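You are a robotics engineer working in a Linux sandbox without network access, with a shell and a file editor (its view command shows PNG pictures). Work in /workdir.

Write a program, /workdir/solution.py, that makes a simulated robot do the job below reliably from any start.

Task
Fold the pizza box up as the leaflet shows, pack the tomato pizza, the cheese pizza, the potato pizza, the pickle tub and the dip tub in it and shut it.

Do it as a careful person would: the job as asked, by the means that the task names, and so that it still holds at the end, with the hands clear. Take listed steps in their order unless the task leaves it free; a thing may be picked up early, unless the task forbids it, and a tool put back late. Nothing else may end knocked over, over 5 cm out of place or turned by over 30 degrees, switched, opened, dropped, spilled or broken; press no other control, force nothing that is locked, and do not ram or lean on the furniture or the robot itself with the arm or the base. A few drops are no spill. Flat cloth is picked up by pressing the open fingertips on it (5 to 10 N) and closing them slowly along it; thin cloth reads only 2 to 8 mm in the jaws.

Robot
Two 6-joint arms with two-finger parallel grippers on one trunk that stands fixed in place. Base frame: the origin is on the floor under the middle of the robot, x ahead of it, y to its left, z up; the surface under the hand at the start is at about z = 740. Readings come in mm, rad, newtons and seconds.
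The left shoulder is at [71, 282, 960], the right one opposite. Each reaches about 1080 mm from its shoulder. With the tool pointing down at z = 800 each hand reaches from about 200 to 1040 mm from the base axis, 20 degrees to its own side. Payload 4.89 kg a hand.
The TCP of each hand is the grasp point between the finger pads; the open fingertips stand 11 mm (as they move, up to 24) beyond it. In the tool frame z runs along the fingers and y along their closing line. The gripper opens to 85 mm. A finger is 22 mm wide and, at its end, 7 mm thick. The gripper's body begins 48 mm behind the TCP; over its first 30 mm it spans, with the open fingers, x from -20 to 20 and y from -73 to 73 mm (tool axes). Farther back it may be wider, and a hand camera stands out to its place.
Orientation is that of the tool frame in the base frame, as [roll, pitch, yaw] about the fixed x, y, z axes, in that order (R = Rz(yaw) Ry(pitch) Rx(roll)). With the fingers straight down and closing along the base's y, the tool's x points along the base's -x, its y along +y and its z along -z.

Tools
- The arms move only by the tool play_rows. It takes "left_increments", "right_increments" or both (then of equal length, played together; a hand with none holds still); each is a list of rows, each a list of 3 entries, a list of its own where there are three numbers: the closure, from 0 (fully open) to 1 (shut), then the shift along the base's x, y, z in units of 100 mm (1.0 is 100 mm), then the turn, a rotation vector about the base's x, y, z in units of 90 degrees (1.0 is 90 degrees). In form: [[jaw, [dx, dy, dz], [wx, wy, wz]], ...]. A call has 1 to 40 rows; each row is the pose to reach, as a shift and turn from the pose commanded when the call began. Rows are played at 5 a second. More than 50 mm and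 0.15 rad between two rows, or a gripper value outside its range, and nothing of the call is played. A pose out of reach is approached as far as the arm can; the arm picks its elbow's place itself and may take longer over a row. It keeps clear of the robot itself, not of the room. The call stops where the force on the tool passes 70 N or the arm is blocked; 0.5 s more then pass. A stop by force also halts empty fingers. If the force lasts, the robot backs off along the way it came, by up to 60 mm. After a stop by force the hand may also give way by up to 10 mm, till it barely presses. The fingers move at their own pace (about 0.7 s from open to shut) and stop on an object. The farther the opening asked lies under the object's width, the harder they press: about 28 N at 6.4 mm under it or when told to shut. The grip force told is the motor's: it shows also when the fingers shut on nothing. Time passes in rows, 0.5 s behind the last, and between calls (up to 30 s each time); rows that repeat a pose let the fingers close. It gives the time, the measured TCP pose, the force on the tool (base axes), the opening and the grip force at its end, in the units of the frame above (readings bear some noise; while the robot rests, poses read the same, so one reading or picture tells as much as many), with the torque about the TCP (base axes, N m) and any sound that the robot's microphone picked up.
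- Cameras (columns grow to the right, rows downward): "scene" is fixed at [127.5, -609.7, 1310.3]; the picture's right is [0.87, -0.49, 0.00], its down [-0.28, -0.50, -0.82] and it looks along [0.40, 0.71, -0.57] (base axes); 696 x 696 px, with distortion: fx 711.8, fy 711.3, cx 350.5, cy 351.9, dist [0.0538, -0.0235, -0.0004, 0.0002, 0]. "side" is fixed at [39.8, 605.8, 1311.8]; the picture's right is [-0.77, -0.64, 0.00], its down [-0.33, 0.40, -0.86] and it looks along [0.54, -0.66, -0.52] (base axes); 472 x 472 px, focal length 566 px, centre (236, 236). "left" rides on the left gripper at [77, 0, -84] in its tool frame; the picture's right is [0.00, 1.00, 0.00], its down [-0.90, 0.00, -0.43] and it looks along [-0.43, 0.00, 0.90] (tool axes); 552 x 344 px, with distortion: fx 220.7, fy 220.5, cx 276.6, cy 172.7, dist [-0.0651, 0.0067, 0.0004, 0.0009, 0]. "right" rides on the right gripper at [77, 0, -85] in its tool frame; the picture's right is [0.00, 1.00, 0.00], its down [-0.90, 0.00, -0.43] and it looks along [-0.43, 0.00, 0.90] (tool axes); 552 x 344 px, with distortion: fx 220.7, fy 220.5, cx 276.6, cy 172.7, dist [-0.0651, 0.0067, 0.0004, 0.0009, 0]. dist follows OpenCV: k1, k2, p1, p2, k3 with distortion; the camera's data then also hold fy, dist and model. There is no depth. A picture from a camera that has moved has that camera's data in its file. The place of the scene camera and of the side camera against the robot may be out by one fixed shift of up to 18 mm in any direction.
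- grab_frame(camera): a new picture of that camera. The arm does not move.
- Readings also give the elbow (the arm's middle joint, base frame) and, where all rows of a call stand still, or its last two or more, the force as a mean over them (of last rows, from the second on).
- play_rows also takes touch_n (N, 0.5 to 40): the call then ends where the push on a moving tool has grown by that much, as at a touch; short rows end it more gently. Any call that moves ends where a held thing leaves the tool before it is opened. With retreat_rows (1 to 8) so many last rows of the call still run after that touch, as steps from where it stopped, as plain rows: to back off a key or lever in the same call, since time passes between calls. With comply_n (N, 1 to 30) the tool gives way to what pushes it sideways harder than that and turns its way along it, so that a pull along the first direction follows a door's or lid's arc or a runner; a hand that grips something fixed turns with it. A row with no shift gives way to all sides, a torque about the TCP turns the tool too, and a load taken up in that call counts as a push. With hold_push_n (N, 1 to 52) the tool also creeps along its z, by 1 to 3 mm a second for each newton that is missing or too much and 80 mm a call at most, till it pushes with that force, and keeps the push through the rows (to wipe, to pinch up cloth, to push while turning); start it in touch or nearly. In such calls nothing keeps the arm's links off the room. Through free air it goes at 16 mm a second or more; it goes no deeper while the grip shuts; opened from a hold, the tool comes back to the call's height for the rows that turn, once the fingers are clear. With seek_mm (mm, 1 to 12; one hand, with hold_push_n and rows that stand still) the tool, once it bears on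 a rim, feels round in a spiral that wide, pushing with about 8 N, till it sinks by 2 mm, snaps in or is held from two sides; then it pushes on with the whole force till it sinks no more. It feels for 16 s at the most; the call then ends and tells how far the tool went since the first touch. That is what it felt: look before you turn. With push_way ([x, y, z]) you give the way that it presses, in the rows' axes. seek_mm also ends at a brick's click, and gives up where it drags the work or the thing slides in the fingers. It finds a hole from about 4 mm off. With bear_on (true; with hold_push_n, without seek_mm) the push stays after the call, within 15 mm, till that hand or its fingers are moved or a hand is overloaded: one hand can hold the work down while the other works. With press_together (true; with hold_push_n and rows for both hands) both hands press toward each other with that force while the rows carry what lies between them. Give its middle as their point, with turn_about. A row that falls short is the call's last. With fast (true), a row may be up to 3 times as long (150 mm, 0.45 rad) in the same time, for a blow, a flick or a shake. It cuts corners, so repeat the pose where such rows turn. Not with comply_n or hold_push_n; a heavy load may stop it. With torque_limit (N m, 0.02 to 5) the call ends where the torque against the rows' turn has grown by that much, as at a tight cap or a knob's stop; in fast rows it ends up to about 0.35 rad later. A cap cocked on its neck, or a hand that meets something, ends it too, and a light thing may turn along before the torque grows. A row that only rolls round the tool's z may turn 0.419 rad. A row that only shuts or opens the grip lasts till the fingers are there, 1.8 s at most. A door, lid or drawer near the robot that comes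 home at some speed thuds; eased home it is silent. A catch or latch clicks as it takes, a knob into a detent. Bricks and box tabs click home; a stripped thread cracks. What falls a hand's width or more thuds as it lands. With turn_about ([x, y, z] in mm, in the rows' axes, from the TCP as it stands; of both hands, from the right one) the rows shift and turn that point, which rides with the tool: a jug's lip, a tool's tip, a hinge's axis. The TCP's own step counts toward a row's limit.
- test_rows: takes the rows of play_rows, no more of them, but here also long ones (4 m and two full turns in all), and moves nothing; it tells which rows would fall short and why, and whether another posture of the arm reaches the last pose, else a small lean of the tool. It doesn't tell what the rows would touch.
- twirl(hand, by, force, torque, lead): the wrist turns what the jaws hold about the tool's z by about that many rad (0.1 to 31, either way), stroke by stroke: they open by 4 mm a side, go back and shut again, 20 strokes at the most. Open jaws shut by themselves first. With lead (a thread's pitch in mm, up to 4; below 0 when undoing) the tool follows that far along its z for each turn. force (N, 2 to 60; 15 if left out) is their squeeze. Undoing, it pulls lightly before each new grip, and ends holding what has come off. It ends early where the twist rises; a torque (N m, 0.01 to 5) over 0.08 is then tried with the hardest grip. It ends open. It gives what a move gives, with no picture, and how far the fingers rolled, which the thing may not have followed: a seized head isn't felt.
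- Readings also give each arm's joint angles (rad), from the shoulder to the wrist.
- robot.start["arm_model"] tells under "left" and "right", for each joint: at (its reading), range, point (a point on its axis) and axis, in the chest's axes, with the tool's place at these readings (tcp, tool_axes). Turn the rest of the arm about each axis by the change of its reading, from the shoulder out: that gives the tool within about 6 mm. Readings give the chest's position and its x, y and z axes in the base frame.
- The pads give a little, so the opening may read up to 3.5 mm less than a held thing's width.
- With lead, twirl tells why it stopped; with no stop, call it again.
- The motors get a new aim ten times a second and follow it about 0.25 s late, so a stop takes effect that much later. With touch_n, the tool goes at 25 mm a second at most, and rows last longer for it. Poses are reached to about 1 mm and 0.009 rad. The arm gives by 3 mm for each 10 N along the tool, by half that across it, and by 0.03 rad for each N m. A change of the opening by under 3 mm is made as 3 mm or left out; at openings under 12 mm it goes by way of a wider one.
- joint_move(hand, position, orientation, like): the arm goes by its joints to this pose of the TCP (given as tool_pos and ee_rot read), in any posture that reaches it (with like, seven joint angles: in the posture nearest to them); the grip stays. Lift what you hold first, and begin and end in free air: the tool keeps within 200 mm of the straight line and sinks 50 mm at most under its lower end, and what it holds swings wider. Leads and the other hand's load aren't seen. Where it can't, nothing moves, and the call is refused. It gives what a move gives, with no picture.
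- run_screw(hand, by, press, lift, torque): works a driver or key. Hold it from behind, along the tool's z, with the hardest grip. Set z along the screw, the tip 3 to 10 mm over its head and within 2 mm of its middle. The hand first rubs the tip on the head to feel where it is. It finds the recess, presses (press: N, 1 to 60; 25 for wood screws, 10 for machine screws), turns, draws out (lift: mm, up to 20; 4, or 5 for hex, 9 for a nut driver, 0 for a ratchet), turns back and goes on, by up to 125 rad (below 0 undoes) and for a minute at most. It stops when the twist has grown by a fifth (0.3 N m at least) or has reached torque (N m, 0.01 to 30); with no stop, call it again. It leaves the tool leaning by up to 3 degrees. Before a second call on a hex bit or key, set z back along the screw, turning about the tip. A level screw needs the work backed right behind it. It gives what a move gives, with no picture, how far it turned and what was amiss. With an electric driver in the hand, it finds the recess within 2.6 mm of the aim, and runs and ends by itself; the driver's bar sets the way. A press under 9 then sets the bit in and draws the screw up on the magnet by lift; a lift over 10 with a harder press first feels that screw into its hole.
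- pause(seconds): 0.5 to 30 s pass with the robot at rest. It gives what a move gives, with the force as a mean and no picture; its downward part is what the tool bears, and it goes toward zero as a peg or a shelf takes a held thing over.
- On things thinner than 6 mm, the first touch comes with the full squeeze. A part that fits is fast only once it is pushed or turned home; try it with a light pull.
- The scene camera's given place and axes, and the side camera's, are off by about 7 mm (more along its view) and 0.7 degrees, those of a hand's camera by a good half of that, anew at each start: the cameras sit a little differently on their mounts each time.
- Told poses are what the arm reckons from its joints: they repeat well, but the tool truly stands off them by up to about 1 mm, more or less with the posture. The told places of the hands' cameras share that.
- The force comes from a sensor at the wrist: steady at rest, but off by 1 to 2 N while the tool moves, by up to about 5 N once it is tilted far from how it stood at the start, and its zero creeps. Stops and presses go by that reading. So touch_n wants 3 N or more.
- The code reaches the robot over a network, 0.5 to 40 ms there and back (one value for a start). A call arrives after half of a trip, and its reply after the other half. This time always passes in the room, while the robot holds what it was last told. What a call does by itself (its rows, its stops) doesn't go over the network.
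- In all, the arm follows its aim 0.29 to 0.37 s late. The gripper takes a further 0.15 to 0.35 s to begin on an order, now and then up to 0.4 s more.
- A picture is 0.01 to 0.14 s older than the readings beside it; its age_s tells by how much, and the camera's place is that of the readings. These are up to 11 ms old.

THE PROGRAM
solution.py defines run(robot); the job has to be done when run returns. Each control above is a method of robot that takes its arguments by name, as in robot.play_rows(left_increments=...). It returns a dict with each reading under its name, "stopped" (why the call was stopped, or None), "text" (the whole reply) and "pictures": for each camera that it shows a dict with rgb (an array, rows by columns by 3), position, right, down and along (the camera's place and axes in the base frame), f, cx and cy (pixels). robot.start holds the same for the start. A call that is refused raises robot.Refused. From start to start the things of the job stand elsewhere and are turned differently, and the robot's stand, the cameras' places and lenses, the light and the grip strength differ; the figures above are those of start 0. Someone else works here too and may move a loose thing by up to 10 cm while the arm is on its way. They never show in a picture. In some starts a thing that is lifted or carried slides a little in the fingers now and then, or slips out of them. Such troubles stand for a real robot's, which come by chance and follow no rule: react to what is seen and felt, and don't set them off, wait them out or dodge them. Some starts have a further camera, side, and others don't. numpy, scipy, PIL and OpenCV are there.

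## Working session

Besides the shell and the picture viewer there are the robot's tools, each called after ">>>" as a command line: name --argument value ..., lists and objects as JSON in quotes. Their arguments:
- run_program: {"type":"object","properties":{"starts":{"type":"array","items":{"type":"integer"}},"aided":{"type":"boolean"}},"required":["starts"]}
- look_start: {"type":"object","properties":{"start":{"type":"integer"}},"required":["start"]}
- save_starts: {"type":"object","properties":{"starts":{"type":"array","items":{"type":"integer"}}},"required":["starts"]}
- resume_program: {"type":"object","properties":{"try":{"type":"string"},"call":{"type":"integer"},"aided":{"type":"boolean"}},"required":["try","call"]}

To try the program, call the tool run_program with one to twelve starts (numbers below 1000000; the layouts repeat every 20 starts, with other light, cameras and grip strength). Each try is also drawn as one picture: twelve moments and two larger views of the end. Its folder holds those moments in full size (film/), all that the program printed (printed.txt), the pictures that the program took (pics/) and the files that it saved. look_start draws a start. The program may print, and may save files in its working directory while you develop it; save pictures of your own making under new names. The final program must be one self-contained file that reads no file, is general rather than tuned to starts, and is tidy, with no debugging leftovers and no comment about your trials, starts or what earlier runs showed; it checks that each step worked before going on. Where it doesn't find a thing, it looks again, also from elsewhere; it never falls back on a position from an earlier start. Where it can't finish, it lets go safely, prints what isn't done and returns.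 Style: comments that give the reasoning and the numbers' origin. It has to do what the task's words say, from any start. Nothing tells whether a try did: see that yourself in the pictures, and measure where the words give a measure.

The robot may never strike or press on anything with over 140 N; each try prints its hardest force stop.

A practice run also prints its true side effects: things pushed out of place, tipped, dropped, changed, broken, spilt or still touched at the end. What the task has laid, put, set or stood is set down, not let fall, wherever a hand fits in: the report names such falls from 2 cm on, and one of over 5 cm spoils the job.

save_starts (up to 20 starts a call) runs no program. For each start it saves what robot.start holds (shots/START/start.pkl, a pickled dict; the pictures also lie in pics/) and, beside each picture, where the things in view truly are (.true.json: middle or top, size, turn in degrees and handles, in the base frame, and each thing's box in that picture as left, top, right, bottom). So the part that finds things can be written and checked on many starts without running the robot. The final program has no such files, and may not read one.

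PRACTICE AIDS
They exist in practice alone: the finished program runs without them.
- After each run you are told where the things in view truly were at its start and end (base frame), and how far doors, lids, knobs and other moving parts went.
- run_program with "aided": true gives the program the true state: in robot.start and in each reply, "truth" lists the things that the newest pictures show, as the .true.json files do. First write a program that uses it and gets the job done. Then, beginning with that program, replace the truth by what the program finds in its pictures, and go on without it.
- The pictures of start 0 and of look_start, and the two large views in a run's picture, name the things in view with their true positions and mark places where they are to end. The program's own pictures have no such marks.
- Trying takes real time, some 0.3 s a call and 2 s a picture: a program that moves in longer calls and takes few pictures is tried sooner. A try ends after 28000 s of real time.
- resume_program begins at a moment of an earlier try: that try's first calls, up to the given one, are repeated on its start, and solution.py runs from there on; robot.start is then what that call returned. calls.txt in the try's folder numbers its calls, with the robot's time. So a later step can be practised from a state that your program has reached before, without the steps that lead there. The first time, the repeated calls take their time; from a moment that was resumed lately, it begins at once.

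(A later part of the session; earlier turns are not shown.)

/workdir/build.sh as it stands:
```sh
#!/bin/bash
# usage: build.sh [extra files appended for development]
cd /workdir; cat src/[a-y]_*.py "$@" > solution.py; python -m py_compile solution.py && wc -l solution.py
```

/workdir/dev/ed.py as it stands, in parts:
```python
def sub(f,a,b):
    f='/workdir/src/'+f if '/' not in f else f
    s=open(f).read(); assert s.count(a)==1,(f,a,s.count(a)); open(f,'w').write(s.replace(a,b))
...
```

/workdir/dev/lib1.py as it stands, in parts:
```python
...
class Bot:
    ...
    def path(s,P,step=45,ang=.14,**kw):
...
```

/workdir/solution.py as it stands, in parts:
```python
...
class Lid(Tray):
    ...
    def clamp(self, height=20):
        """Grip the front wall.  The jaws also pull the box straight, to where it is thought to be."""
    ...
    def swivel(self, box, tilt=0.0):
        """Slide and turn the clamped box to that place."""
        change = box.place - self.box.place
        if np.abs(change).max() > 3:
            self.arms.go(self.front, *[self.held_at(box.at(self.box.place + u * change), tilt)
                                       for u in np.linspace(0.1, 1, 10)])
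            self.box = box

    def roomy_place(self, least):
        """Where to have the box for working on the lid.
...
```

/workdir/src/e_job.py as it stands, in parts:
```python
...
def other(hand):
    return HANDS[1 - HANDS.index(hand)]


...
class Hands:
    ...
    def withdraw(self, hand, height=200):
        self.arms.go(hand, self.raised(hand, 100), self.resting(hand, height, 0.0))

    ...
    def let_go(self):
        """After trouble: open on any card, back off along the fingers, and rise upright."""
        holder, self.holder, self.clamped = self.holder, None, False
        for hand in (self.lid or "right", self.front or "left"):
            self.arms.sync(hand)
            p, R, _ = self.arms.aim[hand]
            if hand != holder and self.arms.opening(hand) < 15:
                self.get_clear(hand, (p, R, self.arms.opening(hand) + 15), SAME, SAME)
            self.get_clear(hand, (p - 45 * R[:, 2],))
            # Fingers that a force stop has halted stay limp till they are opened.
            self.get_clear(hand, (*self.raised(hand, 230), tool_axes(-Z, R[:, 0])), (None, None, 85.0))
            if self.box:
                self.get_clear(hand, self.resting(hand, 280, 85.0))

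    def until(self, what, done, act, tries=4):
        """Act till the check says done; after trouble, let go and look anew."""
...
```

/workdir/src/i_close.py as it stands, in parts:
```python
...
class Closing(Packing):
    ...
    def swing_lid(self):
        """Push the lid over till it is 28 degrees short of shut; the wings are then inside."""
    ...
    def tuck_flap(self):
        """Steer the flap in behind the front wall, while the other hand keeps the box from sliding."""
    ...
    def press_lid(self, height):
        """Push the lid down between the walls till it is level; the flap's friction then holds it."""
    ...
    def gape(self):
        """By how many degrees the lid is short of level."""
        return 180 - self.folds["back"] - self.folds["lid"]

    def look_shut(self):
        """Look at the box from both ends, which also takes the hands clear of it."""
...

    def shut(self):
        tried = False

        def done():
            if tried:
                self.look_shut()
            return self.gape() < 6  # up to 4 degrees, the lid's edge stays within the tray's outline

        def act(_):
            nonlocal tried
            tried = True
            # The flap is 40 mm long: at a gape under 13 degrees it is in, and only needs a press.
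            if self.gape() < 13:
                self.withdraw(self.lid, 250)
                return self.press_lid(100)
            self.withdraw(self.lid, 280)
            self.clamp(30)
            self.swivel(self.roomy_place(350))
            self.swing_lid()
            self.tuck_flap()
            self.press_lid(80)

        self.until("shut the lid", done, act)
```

```bash
cd /workdir && cat src/h_pack.py
```

```text
# ------------------------------------------------------------------ packing

# name: kind, place in the box, and the side of the hand's camera (the jaws close across that way).
# In this order and layout, 3 mm or more stay between things, fingers, walls and the lid's wings.
# The food comes from the far side, so with the near side filled first none passes over another.
FOOD = {
    "tomato pizza": ("pizza", (43, 3), X),
    "cheese pizza": ("pizza", (0, 48), -Y),
    "potato pizza": ("pizza", (-43, 3), X),
    "pickle tub": ("pickle tub", (33, -51), -Y),
    "dip tub": ("dip tub", (-34, -51), -Y),
}
# What a Disc can tell apart; of the two pale pizzas, the paler is the potato one.
LOOKS = {"tomato pizza": ["tomato pizza"], "pale pizza": ["cheese pizza", "potato pizza"],
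         "pickle tub": ["pickle tub"], "dip tub": ["dip tub"]}
# kind: width, the fingertips' height on it, and the opening that grips it.  A pizza weighs 1 N and
# gives like a sponge: 9 mm under its width it is held with 1.5 to 3 N, and stays under the 7 N that
# dent it even while the jaws overshoot by their 4.5 mm.
GRIPS = {"pizza": (58.0, 5.0, 49.3), "pickle tub": (44.0, 8.0, 41.0), "dip tub": (44.0, 8.0, 41.0)}
# The food lies between the blank and the leaflet.  x, and the y of the left and the right hand.
LOOKOUTS = ((670, 200, -160), (670, 30, -340), (520, 230, -130), (520, 30, -340), (380, 200, -200))

# Yaws of the gripper, best first: at 180 its camera is on the robot's side and it is clear of the leaflet.
YAWS = [180 + way * angle for angle in range(0, 106, 15) for way in (1, -1)]
BENCH = (-35, -170)  # the blank's front end lay there, so the table is free


def leaning(angle):
    """The way of fingers that point down and by that angle toward x."""
    return np.array([sind(angle), 0, -cosd(angle)])


def clearance(pose, points, load=None):
    """The least distance from the points to the upright gripper, or to the room above its parts.

    load is the width and grip height of what it holds.
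    """
    position, R, opening = pose
    x, y, z = ((points - position) @ R).T
    height = reach(opening) - z
    # From and to along tool x, half width, and height over the fingertips: fingers, their links,
    # knuckles, body and camera.
    parts = [(-11, 11, opening / 2 + 13, 0), (-20, 20, opening / 2 + 22, 37), (-20, 20, 73, 48),
             (-57, 38, 45, 85), (38, 112, 20, 96)]
    if load:
        parts.append((-load[0] / 2, load[0] / 2, load[0] / 2, -load[1]))
    gaps = [np.maximum([np.maximum(x0 - x, x - x1), np.abs(y) - half, low - height], 0)
            for x0, x1, half, low in parts]
    return np.linalg.norm(gaps, axis=1).min()


class Packing(Lid):
    """Find the food, and set each thing in its place with the nearer hand."""

    def obstacles(self, but):
        """Points on the rims of the box's panels and of all food but that."""
        points = [self.box.world((RIMS[name][1] + Z * CARD / 2) @ R.T + t)
                  for name, (R, t) in panel_frames(self.folds).items() if name != "base"]
        points += [place * [1, 1, 0] + Z * (TABLE + 23) + RAYS * GRIPS[FOOD[name][0]][0] / 2
                   for name, place in self.food.items() if name != but]
        return np.concatenate(points)

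    def in_box(self, place):
        return np.all(np.abs(self.box.local(place)[..., :2]) < SIDE_HINGE, -1)

    def floor(self, place):
        return CARD * self.in_box(place)

    def park(self, hand):
        """High up at the hand's own side, out of the other's way."""
        spot = np.array([500, side_of(hand) * 420, TABLE + 290])
        if np.linalg.norm(self.arms.aim[hand][0] - spot) > 10:
            self.arms.go(hand, self.raised(hand, 230), (spot, DOWN, 85.0))

    def search_food(self):
        """Look over the table from more and more places till all that is not packed has been seen."""
        views, seen, known = [], [], self.food
        for x, *sides in LOOKOUTS:
            self.arms.move({hand: [self.raised(hand, 250), (np.array([x, y, TABLE + 290]), DOWN, 85.0)]
                            for hand, y in zip(HANDS, sides)})
            for view in map(self.view, HANDS):
                views.append(view)
                seen += [disc for kind in KINDS for disc in find_food(view, kind, (x + 50, 0), 500)]
            self.food = {**{name: known[name] for name in self.packed}, **self.name_food(views, seen, known)}
            if len(self.food) == len(FOOD):
                return

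    def name_food(self, views, seen, known):
        """The places of the things that are not packed yet.

        Only what two views put in the same place, at the height of its kind, counts: that rules
        out the drawings on the leaflet.
        """
        found = {}
        for look, names in LOOKS.items():
            names = [name for name in names if name not in self.packed]
            taken, groups = [known[name] for name in self.packed], []
            for disc in seen:
                if disc.name == look and all(apart(disc.centre, place) > 15 for place in taken):
                    again = [Disc(view, disc.kind, disc.centre) for view in views]
                    group = [twin for twin in again if twin.name == look and apart(twin.centre, disc.centre) < 9]
                    if len(group) > 1:
                        groups.append(group)
                        taken.append(disc.centre)
            groups = sorted(groups, key=len, reverse=True)[:len(names)]
            groups.sort(key=lambda group: np.median([disc.pallor for disc in group]))
            places = [np.median([disc.centre for disc in group], 0) for group in groups]
            if len(places) == 1:  # with nothing to compare its colour with, it is what lay there before
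                names.sort(key=lambda name: apart(known[name], places[0]) if name in known else 100)
            found.update(zip(names, places))
        return found

    def spot(self, view, name):
        """Find the thing close to where it was; someone may have moved it by up to 100 mm."""
        place = self.food[name]
        discs = [disc for disc in find_food(view, FOOD[name][0], place, 125, TABLE + self.floor(place))
                 if all(apart(disc.centre, self.food[another]) > 15 for another in self.food if another != name)]
        return min(discs, key=lambda disc: apart(disc.centre, place), default=None)

    def grasp_frame(self, name, opening, height, yaws=YAWS, shifts=(0,), enough=6.0):
        """A frame under the thing whose x is the camera's side: the first that leaves enough room."""
        points = self.obstacles(name)
        frames = [Box(*(self.food[name] + shift * turn(Z, yaw)[:, 0])[:2], yaw, mirror=False)
                  for yaw in yaws for shift in shifts]
        room = [min(enough, clearance(frame.pose((0, 0, height), opening=opening), points)) for frame in frames]
        if max(room) < 1:
            raise Trouble(f"there is no room for the fingers round the {name}")
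        return frames[np.argmax(room)]

    def approach(self, hand, name, opening, height):
        """Come down over the thing in two stages, and start anew whenever it is seen elsewhere."""
        level = 230
        for _ in range(8):
            frame = self.grasp_frame(name, opening, height)
            if level == 230:
                self.arms.go(hand, self.raised(hand, level), frame.pose((0, 0, level), opening=opening))
                level = 110
            self.arms.go(hand, frame.pose((0, 0, level), opening=opening))
            disc = self.spot(self.view(hand), name)
            if disc is None:
                raise Trouble(f"the {name} is no longer there")
            shift, self.food[name] = apart(disc.centre, self.food[name]), disc.centre
            if shift > (12 if level == 110 else 4):
                level = 230
            elif level == 110:
                level = 45
            else:
                return frame.at([*disc.centre[:2], frame.place[2]])
        raise Trouble(f"the {name} does not stay put")

    def grip(self, hand, name, frame, opening, height, lean=0):
        """Grip the thing and try the grip on a lift of 12 mm, from where a fall does no harm."""
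        arms, (width, _, grip) = self.arms, GRIPS[FOOD[name][0]]

        def pose(z, asked):
            return frame.pose((0, 0, height + z), leaning(lean), X, width, asked)

        arms.go(hand, pose(27, opening))
        if arms.go(hand, pose(0, opening), step=4, touch_n=4):
            raise Trouble(f"a finger met something beside the {name}")
        arms.go(hand, (None, None, grip))  # in one row: small steps overshoot
        arms.pause(2)  # on soft food the jaws hunt for that long
        arms.go(hand, pose(12, grip), step=6)
        if self.holds(hand, 1.0):
            self.load = hand, name, frame
            return True
        if self.holds(hand):
            arms.go(hand, pose(0, grip), step=6)
        arms.go(hand, (None, None, opening))
        return False

    def pick(self, hand, name):
        """The jaws come down 7 mm clear of it on each side; in the box there is only room for 4."""
        width, height, _ = GRIPS[FOOD[name][0]]
        place = self.food[name]
        opening, height = width + (8 if self.in_box(place) else 14), height + self.floor(place)
        for _ in range(3):
            if self.grip(hand, name, self.approach(hand, name, opening, height), opening, height):
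                return
        raise Trouble(f"the {name} could not be gripped")

    def holds(self, hand, least=0.6):
        """The grip force reads 0.1 N in empty jaws and scatters by 0.4 N, so a doubtful one is read again."""
        forces = [self.arms.reply[hand + "_grip_force"]]
        while len(forces) < 4 and abs(np.mean(forces) - least) < 0.9 / len(forces):
            self.arms.pause(0.5)
            forces.append(self.arms.reply[hand + "_grip_force"])
        return np.mean(forces) > least

    def move_load(self, *path, **options):
        """Move the food.  Soft food can end a call as lost while still held; the grip force tells."""
        hand, name, _ = self.load
        for pose in path:
            for _ in range(3):
                ended = self.arms.go(hand, pose, **options)
                if not self.holds(hand):
                    self.load, self.fell[name] = None, self.arms.tip(hand)
                    raise Trouble(f"the {name} slipped out")
                if ended != "lost":
                    break

    def load_pose(self, frame, spot, z, camera=X):
        width, _, grip = GRIPS[FOOD[self.load[1]][0]]
        return frame.pose((*spot, z), camera=camera, opening=width, asked=grip)

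    def route(self, slot, camera):
        """The lowest clear way to above the slot, so that no fall is deep.

        It crosses the side wall where no food lies behind it; if need be it first goes round the lid.
        """
        hand, name, frame = self.load
        x, y, _ = self.box.local(frame.origin)
        side = 145 * (FAR if y > FLAP_EDGE or x < SIDE_HINGE else NEAR)  # on the near side the table may end
        beside = (side, min(slot[1], 0))
        ways = [[]] if self.in_box(frame.origin) else [[beside], [(side, min(y, 340)), beside]]
        points, load = self.obstacles(name), GRIPS[FOOD[name][0]][:2]
        for level in range(72, 240, 8):
            for way in ways:
                path = [self.load_pose(frame, (0, 0), level), *[self.load_pose(self.box, p, level) for p in way],
                        self.load_pose(self.box, slot, level, camera)]
                poses = [pose for pose in self.arms.rows({hand: path}, 15, 10)[hand] if pose[0][2] > path[0][0][2] - 1]
                if all(clearance(pose, points, load) > 10 for pose in poses):
                    return path
        raise Trouble(f"no way for the {name} is clear")

    def carry(self, slot, camera):
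        """Bring the food over its slot, and make sure that the box is still there."""
        hand = self.load[0]
        self.move_load(*self.route(slot, camera), step=28)
        # From so close, the card's cut edges blur the outline; it only tells a shift of 5 mm or more.
        count, share = Fit([self.view(hand)], self.box, self.folds, loose=(0.01,) * 3, radii=(9,)).support()
        if count < 35 or share < 0.6:
            self.move_load(self.load_pose(self.box, slot, 200, camera), step=28)
            self.see([self.view(hand)])

    def set_down(self, frame, spot, camera):
        """Lower the food till it stands, open just enough to clear it, and rise."""
        hand, name, _ = self.load
        width, height, _ = GRIPS[FOOD[name][0]]
        place = frame.world((*spot, 0))
        height += self.floor(place)
        high = self.tip(hand)[2]
        self.move_load(*[self.load_pose(frame, spot, z, camera) for z in ((high, 72) if high > 76 else ())], step=28)
        self.move_load(self.load_pose(frame, spot, height, camera), step=5, touch_n=4)
        if self.tip(hand)[2] > height + 14:  # higher than it can have slid down in the jaws
            raise Trouble(f"the {name} met something on its way down")
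        self.arms.go(hand, (None, None, width + 7))
        self.load, self.food[name] = None, place
        self.arms.go(hand, (self.arms.aim[hand][0] + 22 * Z,),
                     frame.pose((*spot, 110), camera=camera, opening=width + 7), step=22)

    def let_go(self):
        """Food that is still in the jaws is first put back where it was taken from."""
        if self.load:
            hand, _, frame = self.load
            try:
                self.arms.sync(hand)
                self.move_load(self.raised(hand, 210), self.load_pose(frame, (0, 0), 210), step=28)
                self.set_down(frame, (0, 0), X)
            except Trouble as trouble:
                print(f"While putting food back: {trouble}.")
                self.load = None
                self.get_clear(hand, (None, None, 75.0))
        super().let_go()

    def look_fallen(self, hand, name):
        """Look from five sides at where the thing was lost; returns its tilt, heading and middle."""
        (x, y, _), views = self.box.local(self.fell[name]), []
        for shift, camera in ((55, Y), (-55, Y), (0, X), (-55, -Y), (55, -Y)):
            spot = (np.clip(x, -90, 90) + shift, y, 210)  # clear of lid and leaflet
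            self.arms.go(hand, self.raised(hand, 210), self.box.pose(spot, camera=camera, opening=85.0))
            views.append(self.view(hand))
        score, *pose = find_fallen(views, FOOD[name][0], self.fell[name], self.floor, self.food.values())
        if score < 0.4:
            raise Trouble(f"the {name} was not found")
        return pose

    def face_up(self, hand, name):
        """From afar, a thing that leans or lies face down can pass for upright; look from just over the walls."""
        frame = self.grasp_frame(name, 66.0, 65)
        self.arms.go(hand, self.raised(hand, 210), *[frame.pose((0, 0, z), opening=66.0) for z in (210, 65)])
        disc = self.spot(self.view(hand), name)
        return disc is not None and apart(disc.centre, self.food[name]) < 7

    def tip_onto(self, bench, hand, name, frame, height, take, leave):
        """Grip the thing with the fingers leaning by `take`; put it down with them leaning by `leave`."""
        width, _, grip = GRIPS[FOOD[name][0]]
        opening = width + 12
        self.arms.go(hand, self.raised(hand, 80), frame.pose((0, 0, 80), leaning(take), opening=opening))
        if not self.grip(hand, name, frame, opening, height, take):
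            raise Trouble(f"the {name} could not be gripped")
        self.load, self.fell[name] = (hand, name, bench), bench.origin
        high = 50 if take else 110  # from elsewhere it has to clear the walls
        self.move_load(self.raised(hand, high), bench.pose((0, 0, high), leaning(take), X, width, grip),
                       bench.pose((0, 0, 45), leaning(leave), X, width, grip), step=28)
        self.move_load(bench.pose((0, 0, 3), leaning(leave), X, width, grip), step=4, touch_n=4)
        self.arms.go(hand, (None, None, opening + 8))
        self.load = None
        self.arms.go(hand, self.raised(hand, 80), bench.pose((0, 0, 110), opening=85.0), step=25)

    def set_right(self, name):
        """A thing that fell on a wall's edge may lie tipped or upside down.  Right it before the box."""
        bench = Box(*self.box.world((*BENCH, 0))[:2], 180, mirror=False)
        width = GRIPS[FOOD[name][0]][0]
        for _ in range(5):
            self.fell[name] = self.food.get(name, self.fell[name])
            hand = nearer_hand(self.fell[name])
            self.park(other(hand))
            if name in self.food and self.face_up(hand, name):
                return
            self.food.pop(name, None)
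            tilt, heading, self.food[name] = self.look_fallen(hand, name)
            flat, height = abs(cosd(tilt)) > 0.9, self.food[name][2] - TABLE - 7
            if flat and self.face_up(hand, name):
                return
            if flat and apart(self.food[name], bench.origin) < 30:
                # Onto its side, and on from there.  At 52 degrees the gripper's body is still 24 mm
                # over the table; at more than 30 the other way, the arm would meet the trunk.
                self.tip_onto(bench, hand, name, bench.at([*self.food[name][:2] - (6, 0), 180]), 11, 52, -30)
                self.tip_onto(bench, hand, name, bench, width / 2 - 5, 52, -22)
            else:
                # Held across its level diameter, it is leant toward the nearer face and tips onto that.
                # Beside a wall, the pads (22 mm wide) may sit 8 mm and 20 degrees off that diameter.
                yaws = YAWS if flat else (heading + 90) % 180 + 90 + np.array([0, 10, -10, 20, -20])
                frame = self.grasp_frame(name, width + 12, height, yaws, (0, 4, -4, 8, -8), 4.0)
                lean = 0 if flat else 30 * np.sign(sind(2 * tilt) * cosd(heading - frame.place[2]))
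                self.arms.go(hand, self.raised(hand, 210), frame.pose((0, 0, 210), opening=width + 12))
                self.tip_onto(bench, hand, name, frame, height, 0, lean)
            del self.food[name]
        raise Trouble(f"the {name} could not be set upright")

    def pack_one(self, name):
        """It counts as packed once it is seen within 6 mm of its slot."""
        _, slot, camera = FOOD[name]

        def placed():
            return apart(self.box.local(self.food[name]), np.array(slot)) < 6

        def act(attempt):
            if attempt:
                self.park(self.lid)
                self.look_lid(self.front)
            if attempt or name not in self.food:
                self.search_food()
            if name in self.fell:
                self.set_right(name)
            if name not in self.food:
                raise Trouble(f"the {name} was not found")
            if not placed():
                hand = nearer_hand(self.food[name])
                self.park(other(hand))
                self.pick(hand, name)
                self.carry(slot, camera)
                self.set_down(self.box, slot, camera)
                disc = self.spot(self.view(hand), name)
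                if disc is None:
                    self.fell[name] = self.food[name]
                    raise Trouble(f"the {name} is not seen in its place")
                self.food[name] = disc.centre
            if placed():
                self.packed.append(name)

        self.until(f"pack the {name}", lambda: name in self.packed, act, tries=6)

    def pack(self):
        self.release()
        self.look_lid(self.front)
        for name in FOOD:
            self.pack_one(name)
```

```bash
cd /workdir && cat dev/x_fault.py && cat src/z_debug.py && cat sl.sh resume.sh && ls runs | tail -12
```

```text
PLANS={(573,74):'start_fold:6 rise:1 clamp:3 roll_wing:3 swing_lid:2',
(509,21):'fold_side:1 rise:2 raise_lid:1 roll_wing:4 swing_lid:4',
(424,160):'roll_front:2 raise_lid:3 crimp_wing:4 tuck_flap:1',
(459,-48):'roll_front:3 raise_lid:5 crimp_wing:7 tuck_flap:4',
(532,122):'tuck_front:5 fold_flap:3 tuck_flap:5',
(463,76):'tuck_front:10 crimp_wing:5 fold_flap:4 press_lid:1',
(446,108):'seat_tabs:1 swivel:2 move_load:2 tuck_flap:3',
(486,135):'rise:1 rise:2 crimp_wing:2 move_load:4 press_lid:2'}
class Exp(Closing):
    def arm(s):
        import sys,collections
        plan=PLANS[min(PLANS,key=lambda p:apart(np.array(p),s.box.place))].split(); n=collections.Counter(); mv=s.arms.move
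        def m(*a,**k):
            fr=sys._getframe(1)
            while fr.f_code.co_name in ('go','bear','<lambda>'): fr=fr.f_back
            name=fr.f_code.co_qualname.split('.')[1] if fr.f_code.co_name in ('act','done') else fr.f_code.co_name
            r=mv(*a,**k); n[name]+=1; key='%s:%d'%(name,n[name])
            if key in plan: s.L('FAULT',key); raise Trouble(key)
            return r
        m.__code__=m.__code__.replace(co_name='go'); s.arms.move=m
def run(robot): harness(robot,Exp,'survey,arm,fold_sides,fold_ears,fold_front,raise_lid,fold_wings,fold_flap,pack,shut'.split(','))
# ---- development harness (never part of the final program)
import json,pickle,time,base64,traceback
np.set_printoptions(precision=1,suppress=True,linewidth=200)
def wrap(a): return (a+180)%360-180
class Spy:
    def __init__(s,r,n): s.r=r; s.n=n; s.Refused=r.Refused; s.start=r.start; s.T={}; s.t=r.start['t']; s.log=open('log.txt','w',buffering=1)
    def __getattr__(s,k):
        f=getattr(s.r,k)
        def g(**kw):
            out=f(**kw); s.n+=1; s.t=out.get('t',s.t)
            if k=='grab_frame': s.T={t['name'].replace('pizza box ',''):t for t in out.get('truth',[])}
            return out
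        return g
def short(n): return n if isinstance(n,str) else n[0][0]+{1:'N',-1:'F'}[n[1]]+({1:'b',-1:'f'}[n[2]] if len(n)>2 else '')
def truename(n,mirror):
    if isinstance(n,str): return {'front':'front wall','top':'wall top','inner':'inner wall','back':'back wall','lid':'lid','flap':'lid flap'}.get(n)
    lr='right' if (n[1]>0)!=mirror else 'left'
    return lr+' '+('side' if n[0]=='side' else 'lid wing' if n[0]=='wing' else ('back' if n[2]>0 else 'front')+' ear')
def draw(fit):
    out=[]
    for rim,m in zip(fit.rims,fit.misses):
        im=rim.view.rgb.astype(np.uint8).copy()
        for p,f,h,e in zip(rim.pixels,rim.found,rim.hidden,m):
            cv2.circle(im,tuple(int(v) for v in np.round(p)),1,(0,255,0) if f and abs(e)<1.5 else (0,0,255) if h else (255,0,0),-1)
        out.append(im)
    return np.hstack(out)[...,::-1]
FINE={}
def harness(robot,cls,steps,state=None):
    spy=Spy(robot,0); j=cls(spy); L=lambda *a: print(spy.n,'%.0f'%spy.t,*a,file=spy.log)
    if state:
        d=pickle.loads(base64.b64decode(state)); spy.n=d.pop('n'); j.arms.aim=d.pop('aim'); j.arms.clicks=d.pop('clicks'); pl=d.pop('box'); hm=d.pop('home',None); j.home=Box(*hm,mirror=pl[1]) if hm is not None else None; j.__dict__.update(d); j.box=Box(*pl[0],mirror=pl[1])
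    mv=j.arms.move
    def move(paths,**kw):
        import sys
        fr=sys._getframe(1); names=[]
        while fr and len(names)<2:
            if fr.f_code.co_name not in ('go','bear','act','done','<lambda>'): names.append(fr.f_code.co_name)
            elif fr.f_code.co_name in ('act','done') and not names: names.append(fr.f_code.co_qualname.split('.')[1])
            fr=fr.f_back
        n=FINE.get(names[0]); m=max(map(len,paths.values()))
        if n and m>n and 'touch_n' not in kw and 'hold_push_n' not in kw:
            for a in range(0,m,n): one({h:list(p[a:a+n]) or [SAME] for h,p in paths.items()},names,kw); peek()
            return None
        res=one(paths,names,kw)
        if n and 'touch_n' not in kw and m>2: peek()
        return res
    def peek():
        T={}
        for c in ('left','right','scene'):
            spy.grab_frame(camera=c); T.update(spy.T)
        ang=[]
        for n in PANELS:
            if n=='base' or n[0]=='tab': continue
            t=T.get(truename(n,j.box.mirror),{}).get('now')
            if t is not None and abs(t)>1: ang.append('%s=%.0f'%(short(n),t))
        tb=T.get('pizza box'); L('      true',' '.join(ang),np.r_[j.box.local(tb['centre'])[:2],wrap(tb['yaw']-j.box.place[2])] if tb else '')
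    j.peek=peek
    def one(paths,names,kw):
        res='!'
        try: res=mv(paths,**kw); return res
        finally:
            r=j.arms.reply; ex=[l[:200] for l in r['text'].split('\n') if l.startswith(('heard','stopped in','left hand','right hand')) and 'as much' not in l]
            L(' ',names[0],*['%s %s F%s w%.1f/%.1f'%(h[0],j.tip(h),j.force(h),r[h+'_width'],r[h+'_grip_force']) for h in paths if j.box],'hold %s'%(j.force(j.holder)-j.hold_zero) if j.holder and j.holder not in paths else '',res or '',*ex)
    j.arms.move=move
    def wrap_see(see):
        def f(views,*a,**kw):
            try: fit=see(views,*a,**kw)
            except Trouble: L('SEE failed'); raise
            T=spy.T; tb=T.get('pizza box'); s=''
            if tb: s='err %s'%np.r_[fit.box.place[:2]-tb['centre'][:2],wrap(fit.box.place[2]-tb['yaw'])]
            ang=[]
            for n in PANELS:
                if n=='base' or n[0]=='tab': continue
                t=T.get(truename(n,fit.box.mirror),{}).get('now'); e=fit.folds.get(n,0)
                if abs(e)>1 or t is not None and abs(t)>1: ang.append('%s=%.0f/%s'%(short(n),e,'?' if t is None else '%.0f'%t))
            ang+=['HELD %s'%(j.arms.measured(v.hand)[1].T@(np.array(T[n]['centre'])-j.arms.tip(v.hand))) for v in views[-1:] for n in FN if n in T and T[n]['centre'][2]>790]
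            L('SEE',fit.box.place,s,'n=%d %.2f'%fit.support(),' '.join(ang)); cv2.imwrite('see_%03d.png'%spy.n,draw(fit)); return fit
        return f
    FN=('tomato pizza','cheese pizza','potato pizza','pickle tub','dip tub')
    if hasattr(j,'spot'):
        sp=j.spot
        def spot(h,n):
            d=sp(h,n); t=spy.T.get(n); L('SPOT',n,d and d.name,d and d.centre[:2],'true',t and np.array(t['centre']),'box',t and j.box.local(t['centre']),{k:v for k,v in (t or {}).items() if 'tilt' in k}); return d
        j.spot=spot; sf=j.search_food
        def search():
            try: sf()
            finally: L('FOUND',{k[:3]:v[:2] for k,v in j.food.items()})
        j.search_food=search
    j.see=wrap_see(j.see); j.L=L; j.spy=spy
    try:
        for name in steps:
            if j.box:
                d={k:v for k,v in j.__dict__.items() if k not in ('robot','arms','see','L','spy','peek','spot','search_food')}; d.update(n=spy.n,aim=j.arms.aim,clicks=j.arms.clicks,box=(j.box.place,j.box.mirror),home=j.home.place if j.home else None)
                open('state_%s.txt'%name,'w').write(str(spy.n)+'\n'+base64.b64encode(pickle.dumps(d)).decode())
            L('STEP',name); getattr(j,name)()
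        d={k:v for k,v in j.__dict__.items() if k not in ('robot','arms','see','L','spy','peek','spot','search_food')}; d.update(n=spy.n,aim=j.arms.aim,clicks=j.arms.clicks,box=(j.box.place,j.box.mirror),home=j.home.place if j.home else None)
        open('state_end.txt','w').write(str(spy.n)+'\n'+base64.b64encode(pickle.dumps(d)).decode())
        print('ALL DONE',spy.n,'calls')
    except Trouble as e: print('FAILED in',name,e); L('FAILED',e); j.let_go()
    except Exception as e: print('CRASHED in',name,repr(e)[:100]); L('CRASHED',traceback.format_exc()[-900:])
    return j
#!/bin/bash
# sl.sh RUN FROM [include-regex] [n]: very compact log
sed -n "/$2/,\$p" /workdir/runs/$1/log.txt | grep -E "${3:-.}" | sed -E 's/ e[NF][bf]=[-0-9/?]*//g; s/ s[NF]=9[-0-9/?]*//g; s/ (front|top|inner)=90[-0-9/?]*//g; s/stopped in row.*//; s/(pizza|tub) (pale|tomato|dip|pickle) (pizza|tub)//; s/([0-9])\.[0-9]?([] ])/\1\2/g; s/  */ /g; s/\[ /[/g; s/ \]/]/g' | cut -c1-150 | head -${4:-60}
#!/bin/bash
# usage: resume.sh RUNDIR STATE CLASS step,step   -> builds solution.py, prints the call number
cd /workdir; f=runs/$1/state_$2.txt
echo -e "FINE.update(${5:-dict()})
def run(robot): harness(robot,$3,'$4'.split(','),'$(sed -n 2p $f)')" > dev/r_resume.py
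./build.sh src/z_debug.py dev/r_resume.py; echo call $(sed -n 1p $f)
084_start114
084_start115
085_start0
085_start11
086_start0
086_start1
086_start11
086_start13
086_start15
086_start4
086_start6
086_start7
```

```bash
cd /workdir && for s in 11 0; do echo "=== $s"; grep -n -A45 FAULT runs/086_start$s/log.txt | cut -c1-230 | head -70; done
```

```text
=== 11
107:111 221 FAULT roll_front:2
108-112 222   get_clear l [ 2.7 50.5 26. ] F[0.7 0.1 0. ] w0.0/32.6  
109-113 225   get_clear l [  2.5  61.6 241.2] F[ 0.2  0.2 -0.4] w85.1/0.1  
110-114 227   get_clear l [ -0.7 330.2 292.9] F[-0.1 -0.2 -0.1] w85.1/0.0  
111-115 229   get_clear r [ -2.1 -77.3  58.9] F[0.5 0.7 3.6] w14.8/0.0  
112-116 231   get_clear r [  0.3 -79.3  98.6] F[ 1.  -0.1 -1. ] w14.8/0.1  
113-117 233   get_clear r [  0.6 -79.6 243.5] F[ 0.7 -0.2 -1. ] w85.1/0.1  
114-118 236   get_clear r [  -0.4 -210.4  293. ] F[0.5 0.5 0. ] w85.1/0.1  
115-119 240   hold l [-0.  29.2  8.2] F[0.9 0.3 1.3] w0.0/31.9  
116-120 241   hold l [ 0.4 30.3  3. ] F[ 7.4  0.4 47.8] w0.0/32.2  
117-121 244   look r [ -10.4 -149.9  229.7] F[ 0.9 -0.1  0. ] w85.1/0.0 hold [ 5.2  2.1 47. ] 
118-122 244 SEE [416.7 176.1   5.7] err [-0.3  0.1 -0.3] n=151 0.95 front=51/51 top=51/26 inner=50/? sN=88/88 eNf=88/85 eNb=88/85 sF=87/88 eFf=88/86 eFb=88/86
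119-123 247   fold_front r [   0.5 -175.3  160.3] F[ 0.6 -0.3  0. ] w0.0/32.5 hold [ 5.1  1.7 46.9] 
120-124 252   rise r [ -0.1 -56.9  46.1] F[ 0.4 -0.5 -0.6] w0.0/33.2 hold [ 5.   1.7 47.2] 
121-125 254   roll_front r [  0.3 -53.3  36.8] F[0.7 0.1 0.3] w0.0/33.8 hold [ 4.6  1.8 46.9] 
122-126 255   brace l [-4.1 13.2  3. ] F[  2.3 -15.1  50.2] w0.0/32.0  
123-127 257   tuck_front r [ -0.1 -53.5  14.4] F[0.6 3.2 6.7] w0.0/32.9 hold [  0.6 -15.7  48.9] 
124-128 258   tuck_front r [ -0.3 -57.   14.2] F[0.9 3.9 6.2] w0.0/33.2 hold [  0.8 -16.1  49.4] 
125-129 259   tuck_front r [ -0.2 -61.3  14.4] F[0.5 4.9 6.1] w0.0/32.8 hold [  1.  -16.6  49.4] 
126-130 260   tuck_front r [ -0.2 -67.7  11.2] F[ 0.8 -0.4  0.3] w0.0/32.3 hold [  1.4 -13.7  48.7] 
127-131 262   tuck_front r [  0.1 -71.5  11. ] F[-0.2  0.7 -1.5] w0.0/33.4 hold [  1.5 -13.5  48.8] 
128-132 262   tuck_front r [  0.8 -75.4  10.6] F[ 0.2  0.4 -1.4] w0.0/32.6 hold [  1.3 -13.7  48.6] 
129-133 263   tuck_front r [  0.3 -78.9  11.3] F[-0.   0.4 -0.3] w0.0/33.0 hold [  1.4 -13.5  48.6] 
130-134 264   tuck_front r [  0.5 -82.7  10.7] F[ 0.6  0.5 -0.8] w0.0/33.0 hold [  1.4 -13.   48.4] 
131-135 265   tuck_front r [  1.  -86.8  10.9] F[ 0.5  1.  -1.1] w0.0/33.0 hold [  1.4 -12.7  48.8] 
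132-136 266   tuck_front r [  0.5 -90.7  10.8] F[ 0.7  1.2 -0.3] w0.0/33.3 hold [  1.5 -13.   48.8] 
133-137 268   tuck_front r [  0.2 -90.9   7.2] F[-0.7  0.6  3.1] w0.0/31.0 hold [  1.4 -12.5  48.6] 
134-138 270   tuck_front r [  0.9 -62.2  75.1] F[ 0.6  0.2 -0.7] w0.0/32.6 hold [  1.6 -11.5  49.1] 
135-139 271   brace l [-4.3 14.3  3. ] F[-0.1  0.5 50.3] w0.0/32.0  
136-140 272   seat_tabs r [  0.2 -79.9  58.2] F[-0.   0.2 -0.2] w0.0/33.2 hold [-1.1  0.5 48.6] 
137-141 274   seat_tabs r [  0.9 -79.9  10.7] F[ 0.6 -0.1 -0.7] w0.0/33.3 hold [-0.8  0.4 49.3] 
138-142 275   seat_tabs r [  0.7 -79.8  45. ] F[ 0.6 -0.3 -0.7] w0.0/33.1 hold [-0.6  0.3 49.1] 
139-143 279   look r [  -9.8 -150.3  230.7] F[ 0.6  0.4 -1.1] w85.1/0.0 hold [-0.2  0.8 49.4] 
140-144 279 SEE [416.7 176.6   5.8] err [-0.3 -0.4 -0.2] n=170 0.93 front=39/40 top=48/39 inner=50/? sN=90/90 eNf=88/86 eNb=88/85 sF=89/90 eFf=88/86 eFb=88/86
141-145 282   fold_front r [  -0.6 -174.6  159.3] F[ 0.7 -0.1 -0.2] w0.0/32.2 hold [-0.6  0.3 49.4] 
142-146 287   rise r [ -0.5 -55.8  46.2] F[ 0.6  0.3 -0.9] w0.0/32.1 hold [-0.9  0.7 48.8] 
143-147 289   roll_front r [ -0.4 -52.6  36.4] F[ 0.7 -0.3  0. ] w0.0/31.9 hold [-0.3  0.2 49. ] 
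144-148 290   brace l [-4.3 13.8  3. ] F[  2.4 -15.6  49.9] w0.0/32.3  
145-149 292   tuck_front r [ -0.7 -52.6  14.5] F[-0.4  3.8  7.7] w0.0/32.0 hold [ -0.3 -15.8  48.9] 
146-150 293   tuck_front r [ -1.  -56.2  14.1] F[0.4 4.  7.7] w0.0/32.0 hold [ -0.5 -15.6  49.4] 
147-151 294   tuck_front r [ -0.9 -60.2  14.5] F[1.  6.3 6.9] w0.0/31.9 hold [ -0.5 -16.2  49.9] 
148-152 295   tuck_front r [ -0.6 -62.7  14.5] F[-0.1  6.   6.4] w0.0/32.8 hold [ -0.2 -16.   49.8] 
149-153 296   tuck_front r [ -0.9 -63.8  14.3] F[0.5 6.6 8.5] w0.0/31.3 hold [ -0.1 -16.5  49.8] 
150-154 296   tuck_front r [ -0.3 -69.   10. ] F[ 0.3  0.7 -1.4] w0.0/32.3 hold [  0.4 -13.2  48.5] 
151-155 297   tuck_front r [ -0.6 -72.7  10.4] F[ 0.7  1.  -1.2] w0.0/31.9 hold [  0.3 -13.1  48.1] 
152-156 298   tuck_front r [ -0.1 -77.4  10.1] F[ 0.6  0.8 -1.5] w0.0/31.9 hold [  0.5 -12.8  48.7] 
=== 0
111:115 223 FAULT tuck_front:10
112-116 225   get_clear r [ 1.5 60.9 20.9] F[ 1.7 -1.6  0.8] w0.0/22.5  
113-117 227   get_clear r [  1.5  70.2 199.9] F[0.4 0.6 0.4] w0.0/22.7  ! right hand out of reach, approached as far as the arm can: row 5 (row 5: the arm would meet the other arm; short by 27.0 mm and 0.07 rad)
114-118 229   get_clear r [ -0.1 329.3 292.6] F[ 0.1  0.3 -0.2] w85.2/0.1  
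115-119 232   get_clear l [  0.4 -77.2  10.6] F[ 0.5  0.1 -0.2] w14.8/0.2  
116-120 233   get_clear l [  0.9 -68.3  54.6] F[ 0.7  0.1 -0.7] w14.8/0.1  
117-121 235   get_clear l [  0.6 -64.6 243.2] F[ 0.3 -0.4 -0.2] w85.2/0.1  
118-122 238   get_clear l [  -0.1 -210.3  293.4] F[ 0.4  0.3 -0.4] w85.2/0.0  
119-123 242   hold r [ 0.3 29.9  8.1] F[ 1.6 -2.1  1.3] w0.0/21.3  
120-124 244   hold r [-0.1 30.   3.1] F[ 6.2  6.1 48.8] w0.0/21.3  
121-125 246   look l [  -9.7 -150.3  230. ] F[ 0.  -0.6  0. ] w85.2/0.0 hold [ 4.4  8.3 50.5] 
122-126 246 SEE [467.9  84.9 148.4] err [-0.1  0.9  0.4] n=169 0.93 front=53/52 top=51/? inner=50/59 sN=90/90 eNf=88/87 eNb=88/86 sF=92/90 eFf=88/87 eFb=88/86
123-127 250   fold_front l [  -0.1 -174.7  159.8] F[ 0.2 -0.3  0. ] w0.0/22.5 hold [ 4.6  7.6 50. ] 
124-128 254   rise l [ -1.5 -58.5  49.7] F[-0.5 -5.1 10.9] w0.0/18.2 hold [ 4.1  7.  49.8] 
125-129 256   roll_front l [ -1.8 -55.1  48.5] F[ 4.3 -2.5 31.1] w0.0/17.7 hold [ 2.8  7.  49.1] 
126-130 257   brace r [-0.6 40.   3.2] F[  4.6 -17.5  47.3] w0.0/21.5  
127-131 258   brace r [-0.6 40.1  3.1] F[  2.2 -14.4  49.7] w0.0/20.9  
128-132 260   tuck_front l [ -2.3 -53.8  47.6] F[2.3 0.8 5. ] w0.0/17.7 hold [2.1 3.1 7.7] ! stopped in row 6 (left hand): the force on the tool passed its limit at 84 N (the readings are from after the stop); the commanded pose i
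129-133 261   get_clear r [-1.  61.6 40.5] F[ 0.4 -1.3  1.3] w0.0/20.7  
130-134 263   get_clear r [ -1.3  70.8 169.9] F[ 1.4 -0.1  0.4] w0.0/20.9  ! right hand out of reach, approached as far as the arm can: row 4 (row 4: the arm would meet the other arm; short by 20.0 mm and 0.052 rad)
131-135 265   get_clear r [  0.4 329.5 293.2] F[1.1 0.3 0. ] w84.8/0.2  
132-136 267   get_clear l [ -3.4 -54.1  48.3] F[-0.1  0.2  1.4] w14.8/0.2  
133-137 268   get_clear l [ -1.7 -47.7  88.8] F[ 0.6 -0.2 -0.6] w14.8/0.0  
134-138 272   get_clear l [ -1.6 -41.9 243.6] F[ 0.6 -0.2 -0.1] w85.2/0.1  
135-139 275   get_clear l [   0.1 -210.7  293.3] F[ 0.3 -0.4 -0.5] w85.2/0.1  
136-140 278   hold r [-0.2 30.6  7.9] F[ 1.  -1.8  1.9] w0.0/22.0  
137-141 280   hold r [-0.4 30.8  3. ] F[ 4.   6.8 48.4] w0.0/22.1  
138-142 282   look l [ -10.1 -149.8  230.5] F[ 0.6 -0.4 -0.2] w85.2/0.1 hold [ 3.2 11.2 49.2] 
139-143 282 SEE [465.5  88.5 149.4] err [0.5 1.5 0.4] n=169 0.93 front=53/52 top=51/? inner=50/59 sN=92/92 eNf=88/89 eNb=88/86 sF=93/92 eFf=88/89 eFb=88/86
140-144 286   fold_front l [   0.1 -175.8  160.1] F[0.2 0.1 0.1] w0.0/21.6 hold [ 3.3 10.9 49.4] 
141-145 290   rise l [ -1.4 -59.8  49.9] F[ 1.3 -6.7 11. ] w0.0/17.9 hold [ 2.9 10.1 48.8] 
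142-146 292   roll_front l [ -1.7 -56.4  48.2] F[ 5.3 -5.8 29.6] w0.0/18.3 hold [ 2.3  9.6 48.4] 
143-147 294   brace r [-3.9 32.3  3. ] F[  2.5 -16.9  46.7] w0.0/22.8  
144-148 295   tuck_front l [ -2.2 -54.5  46.7] F[4.2 1.7 8.3] w0.0/18.3 hold [3.4 0.1 6.1] ! stopped in row 6 (left hand): the force on the tool passed its limit at 78 N (the readings are from after the stop); the commanded pose i
145-149 296   get_clear r [-4.2 54.8 41.1] F[ 1.  -1.9  0.8] w0.0/22.4  
146-150 297   get_clear r [ -3.8  61.5 143. ] F[0.9 1.5 1.5] w0.0/22.3  ! right hand out of reach, approached as far as the arm can: row 3 (row 3: the arm would meet the other arm; short by 9.0 mm and 0.017 rad)
147-151 300   get_clear r [ -0.3 329.4 292.9] F[0.8 0.2 0.7] w85.2/0.2  
148-152 302   get_clear l [ -3.6 -55.2  47.9] F[1.2 0.5 1.3] w15.2/0.5  
149-153 303   get_clear l [ -2.8 -47.2  86. ] F[ 0.7 -0.4 -0.6] w14.8/0.1  
150-154 306   get_clear l [ -2.2 -41.9 243.6] F[ 0.2 -0.6 -0.4] w85.2/0.1  
151-155 309   get_clear l [   0.2 -210.5  294. ] F[ 0.1  0.2 -0.5] w85.2/0.1  
152-156 312   hold r [-0.4 29.9  7.9] F[ 1.6 -1.3  1.5] w0.0/21.8  
153-157 314   hold r [-0.7 29.6  3. ] F[ 6.   7.9 49.9] w0.0/21.6  
154-158 316   look l [  -9.6 -150.   229.7] F[ 0.6 -0.5 -0.4] w85.2/0.1 hold [ 3.9  8.6 48.5] 
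155-159 316 SEE [464.6  91.8 150.2] err [0.6 1.8 0.2] n=173 0.95 front=54/51 top=52/? inner=50/59 sN=92/92 eNf=88/89 eNb=88/86 sF=93/92 eFf=88/89 eFb=88/86
156-160 320   fold_front l [  -0.5 -174.9  159.6] F[ 0.6 -0.   0.2] w0.0/22.6 hold [ 3.9  8.  48.1] 
```

```bash
cd /workdir && for s in 4 6 7 11 1 13 15; do echo "=== $s"; grep -E "FAULT|SEE|STEP|FAILED" runs/086_start$s/log.txt | awk '{ if ($3=="SEE") { cur=$4" "$5" "$6; if (pf) {print "   after:", $1, cur, $7,$8,$9,$10,$11; pf=0}; last=$1" "cur } else if ($3=="FAULT") { print "FAULT", $1, $4, " before:", last; pf=1 } else if ($3=="FAILED") print }' ; done
```

```text
=== 4
FAULT 24 start_fold:6  before: 17 [574.1 72.3 181.1]
   after: 35 [566.1 64.8 183.1] err [ 1.1 -1.2 0.1]
FAULT 117 rise:1  before: 104 [563. 64.3 183.4]
   after: 128 [562. 39. 183.1] err [ 1. -1. 0.1]
FAULT 191 clamp:3  before: 188 [562.4 37.4 183.2]
   after: 200 [564.5 38.2 182.8] err [ 1.5 -0.8 -0.2]
FAULT 219 roll_wing:3  before: 216 [561.4 37.7 183.
   after: 229 [561.5 36.7 183. ] err [ 1.5 -1.3
FAULT 403 swing_lid:2  before: 398 [563.2 34.7 184.1]
   after: 414 [562.4 34.7 183.9] err [ 0.4 -0.3 -0.1]
=== 6
FAULT 28 fold_side:1  before: 17 [509.3 22.2 190.
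   after: 39 [490.8 16.5 193.4] err [-0.2 0.5 0.4] n=144
FAULT 108 rise:2  before: 93 [487.5 16.5 193.6]
   after: 119 [496.2 -40.6 194.1] err [-1.8 6.4 0.1] n=156
FAULT 189 raise_lid:1  before: 182 [500. -52.2 194.
   after: 199 [490.2 -14.4 194.1] err [-0.8 1.6 0.1] n=226
FAULT 221 roll_wing:4  before: 217 [500.6 -53. 194.1]
   after: 231 [499.9 -52.2 194.1] err [-1.1 0.8 0.1] n=156
FAULT 412 swing_lid:4  before: 404 [500.4 -52.3 193.5]
   after: 423 [499.4 -45.5 193.7] err [-0.6 0.5 0.7] n=297
=== 7
FAULT 99 rise:1  before: 85 [484.2 135.1 204.2]
   after: 110 [491.3 118.5 203.6] err [-15.7 43.5 0.6] n=139
FAULT 112 rise:2  before: 110 [491.3 118.5 203.6]
   after: 123 [522.3 30.8 204.4] err [ 1.3 -0.2 0.4]
FAULT 202 crimp_wing:2  before: 200 [526. 23.9 204.6]
   after: 212 [526.4 24.8 204.9] err [ 0.4 -0.2 -0.1]
FAULT 278 move_load:4  before: 256 [525.9 25.5 204.9]
   after: 294 [525.9 25.7 204.8] err [-1.1 0.7 0.8] n=182
465 889 FAILED could not pack the potato pizza
=== 11
FAULT 111 roll_front:2  before: 94 [423. 158.6 6.5]
   after: 122 [416.7 176.1 5.7] err [-0.3 0.1 -0.3] n=151
237 421 FAILED could not lock the front wall
=== 1
FAULT 123 seat_tabs:1  before: 85 [445.5 108.2 184.4]
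   after: 134 [443.9 98. 184.6] err [ 0.9 -1. -0.4]
FAULT 164 swivel:2  before: 156 [444.2 97.6 184.6]
   after: 174 [444.5 106.5 184.5] err [ 0.5 0.5 -0.5]
FAULT 276 move_load:2  before: 257 [444.4 97.9 183.3]
   after: 292 [444.2 98.4 183.3] err [1.2 1.4 0.3] n=186
FAULT 403 tuck_flap:3  before: 392 [444.6 97.8 183.2]
   after: 414 [443.6 100.5 182.6] err [-0.4 0.5 -0.4] n=308
=== 13
FAULT 96 roll_front:3  before: 79 [460.2 -48.2 160.
   after: 107 [463.7 -47. 159.5] err [-0.3 0. 0.5] n=196
FAULT 147 raise_lid:5  before: 135 [463.5 -48.2 159.6]
   after: 157 [463.1 -48.2 179.8] err [-0.9 -0.2 -0.2] n=182
FAULT 192 crimp_wing:7  before: 185 [464.9 -50.7 180.
   after: 203 [466.7 -50.4 181.2] err [ 0.7 -0.4 0.2]
FAULT 361 tuck_flap:4  before: 348 [463.9 -48.3 160.1]
   after: 372 [ 454.4 -117.8 171.3] err [ 0.4 -1.8
=== 15
FAULT 111 tuck_front:5  before: 88 [531.2 122.6 159.1]
   after: 122 [542.8 150. 159.1] err [0.8 0. 0.1] n=172
FAULT 235 fold_flap:3  before: 232 [541.5 141.1 169.9]
   after: 245 [542. 141.4 170.3] err [-0. 0.4 0.3] n=181
FAULT 375 tuck_flap:5  before: 362 [540.5 141.7 159.5]
   after: 386 [535.2 127.6 159.7] err [ 0.2 0.6 -0.3]
```

```bash
cd /workdir && cat dev/ed.py && python - <<'E'
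import sys; sys.path.insert(0,'dev')
from ed import *
sub('src/e_job.py','''        """After trouble: open on any card, back off along the fingers, and rise upright."""
        holder, self.holder, self.clamped = self.holder, None, False
        for hand in (self.lid or "right", self.front or "left"):
''','''        """After trouble: open on any card, back off along the fingers, and rise upright.

        The hand that steadies the box goes last, or the other would push the box away.
        """
        last = self.holder or (self.front if self.clamped else self.lid) or "left"
        holder, self.holder, self.clamped = self.holder, None, False
        for hand in (other(last), last):
''')
s=open('src/i_close.py').read()
i=s.index('    def shut(self):')
s=s[:i]+'''    def shut(self):
        tried = pressed = False

        def done():
            if tried:
                self.look_shut()
            # Up to 4 degrees, the lid's edge stays within the tray's outline; the press rules those out.
            return pressed and self.gape() < 6

        def act(_):
            nonlocal tried, pressed
            tried, pressed = True, False
            # The flap is 40 mm long: at a gape under 13 degrees it is in, and only needs a press.
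            if self.gape() < 13:
                self.withdraw(self.lid, 250)
                self.press_lid(100)
            else:
                self.withdraw(self.lid, 280)
                self.clamp(30)
                self.swivel(self.roomy_place(350))
                self.swing_lid()
                self.tuck_flap()
                self.press_lid(80)
            pressed = True

        self.until("shut the lid", done, act)
'''
open('src/i_close.py','w').write(s)
E
./build.sh && python -c "import ast;ast.parse(open('solution.py').read())" && grep -n "harness\|Spy" solution.py | head -3; wc -l solution.py
mkdir -p dev/keep/src_087 && cp src/*.py dev/keep/src_087/ && cp solution.py dev/keep/solution_087.py
```

```text
def sub(f,a,b):
    f='/workdir/src/'+f if '/' not in f else f
    s=open(f).read(); assert s.count(a)==1,(f,a,s.count(a)); open(f,'w').write(s.replace(a,b))
def between(f,a,z,b):
    """replace from a up to (not including) z"""
    f='/workdir/src/'+f if '/' not in f else f
    s=open(f).read(); assert s.count(a)==1,(f,a,s.count(a)); i=s.index(a); k=s.index(z,i+1) if z else len(s); open(f,'w').write(s[:i]+b+s[k:])
1859 solution.py
1859 solution.py
```

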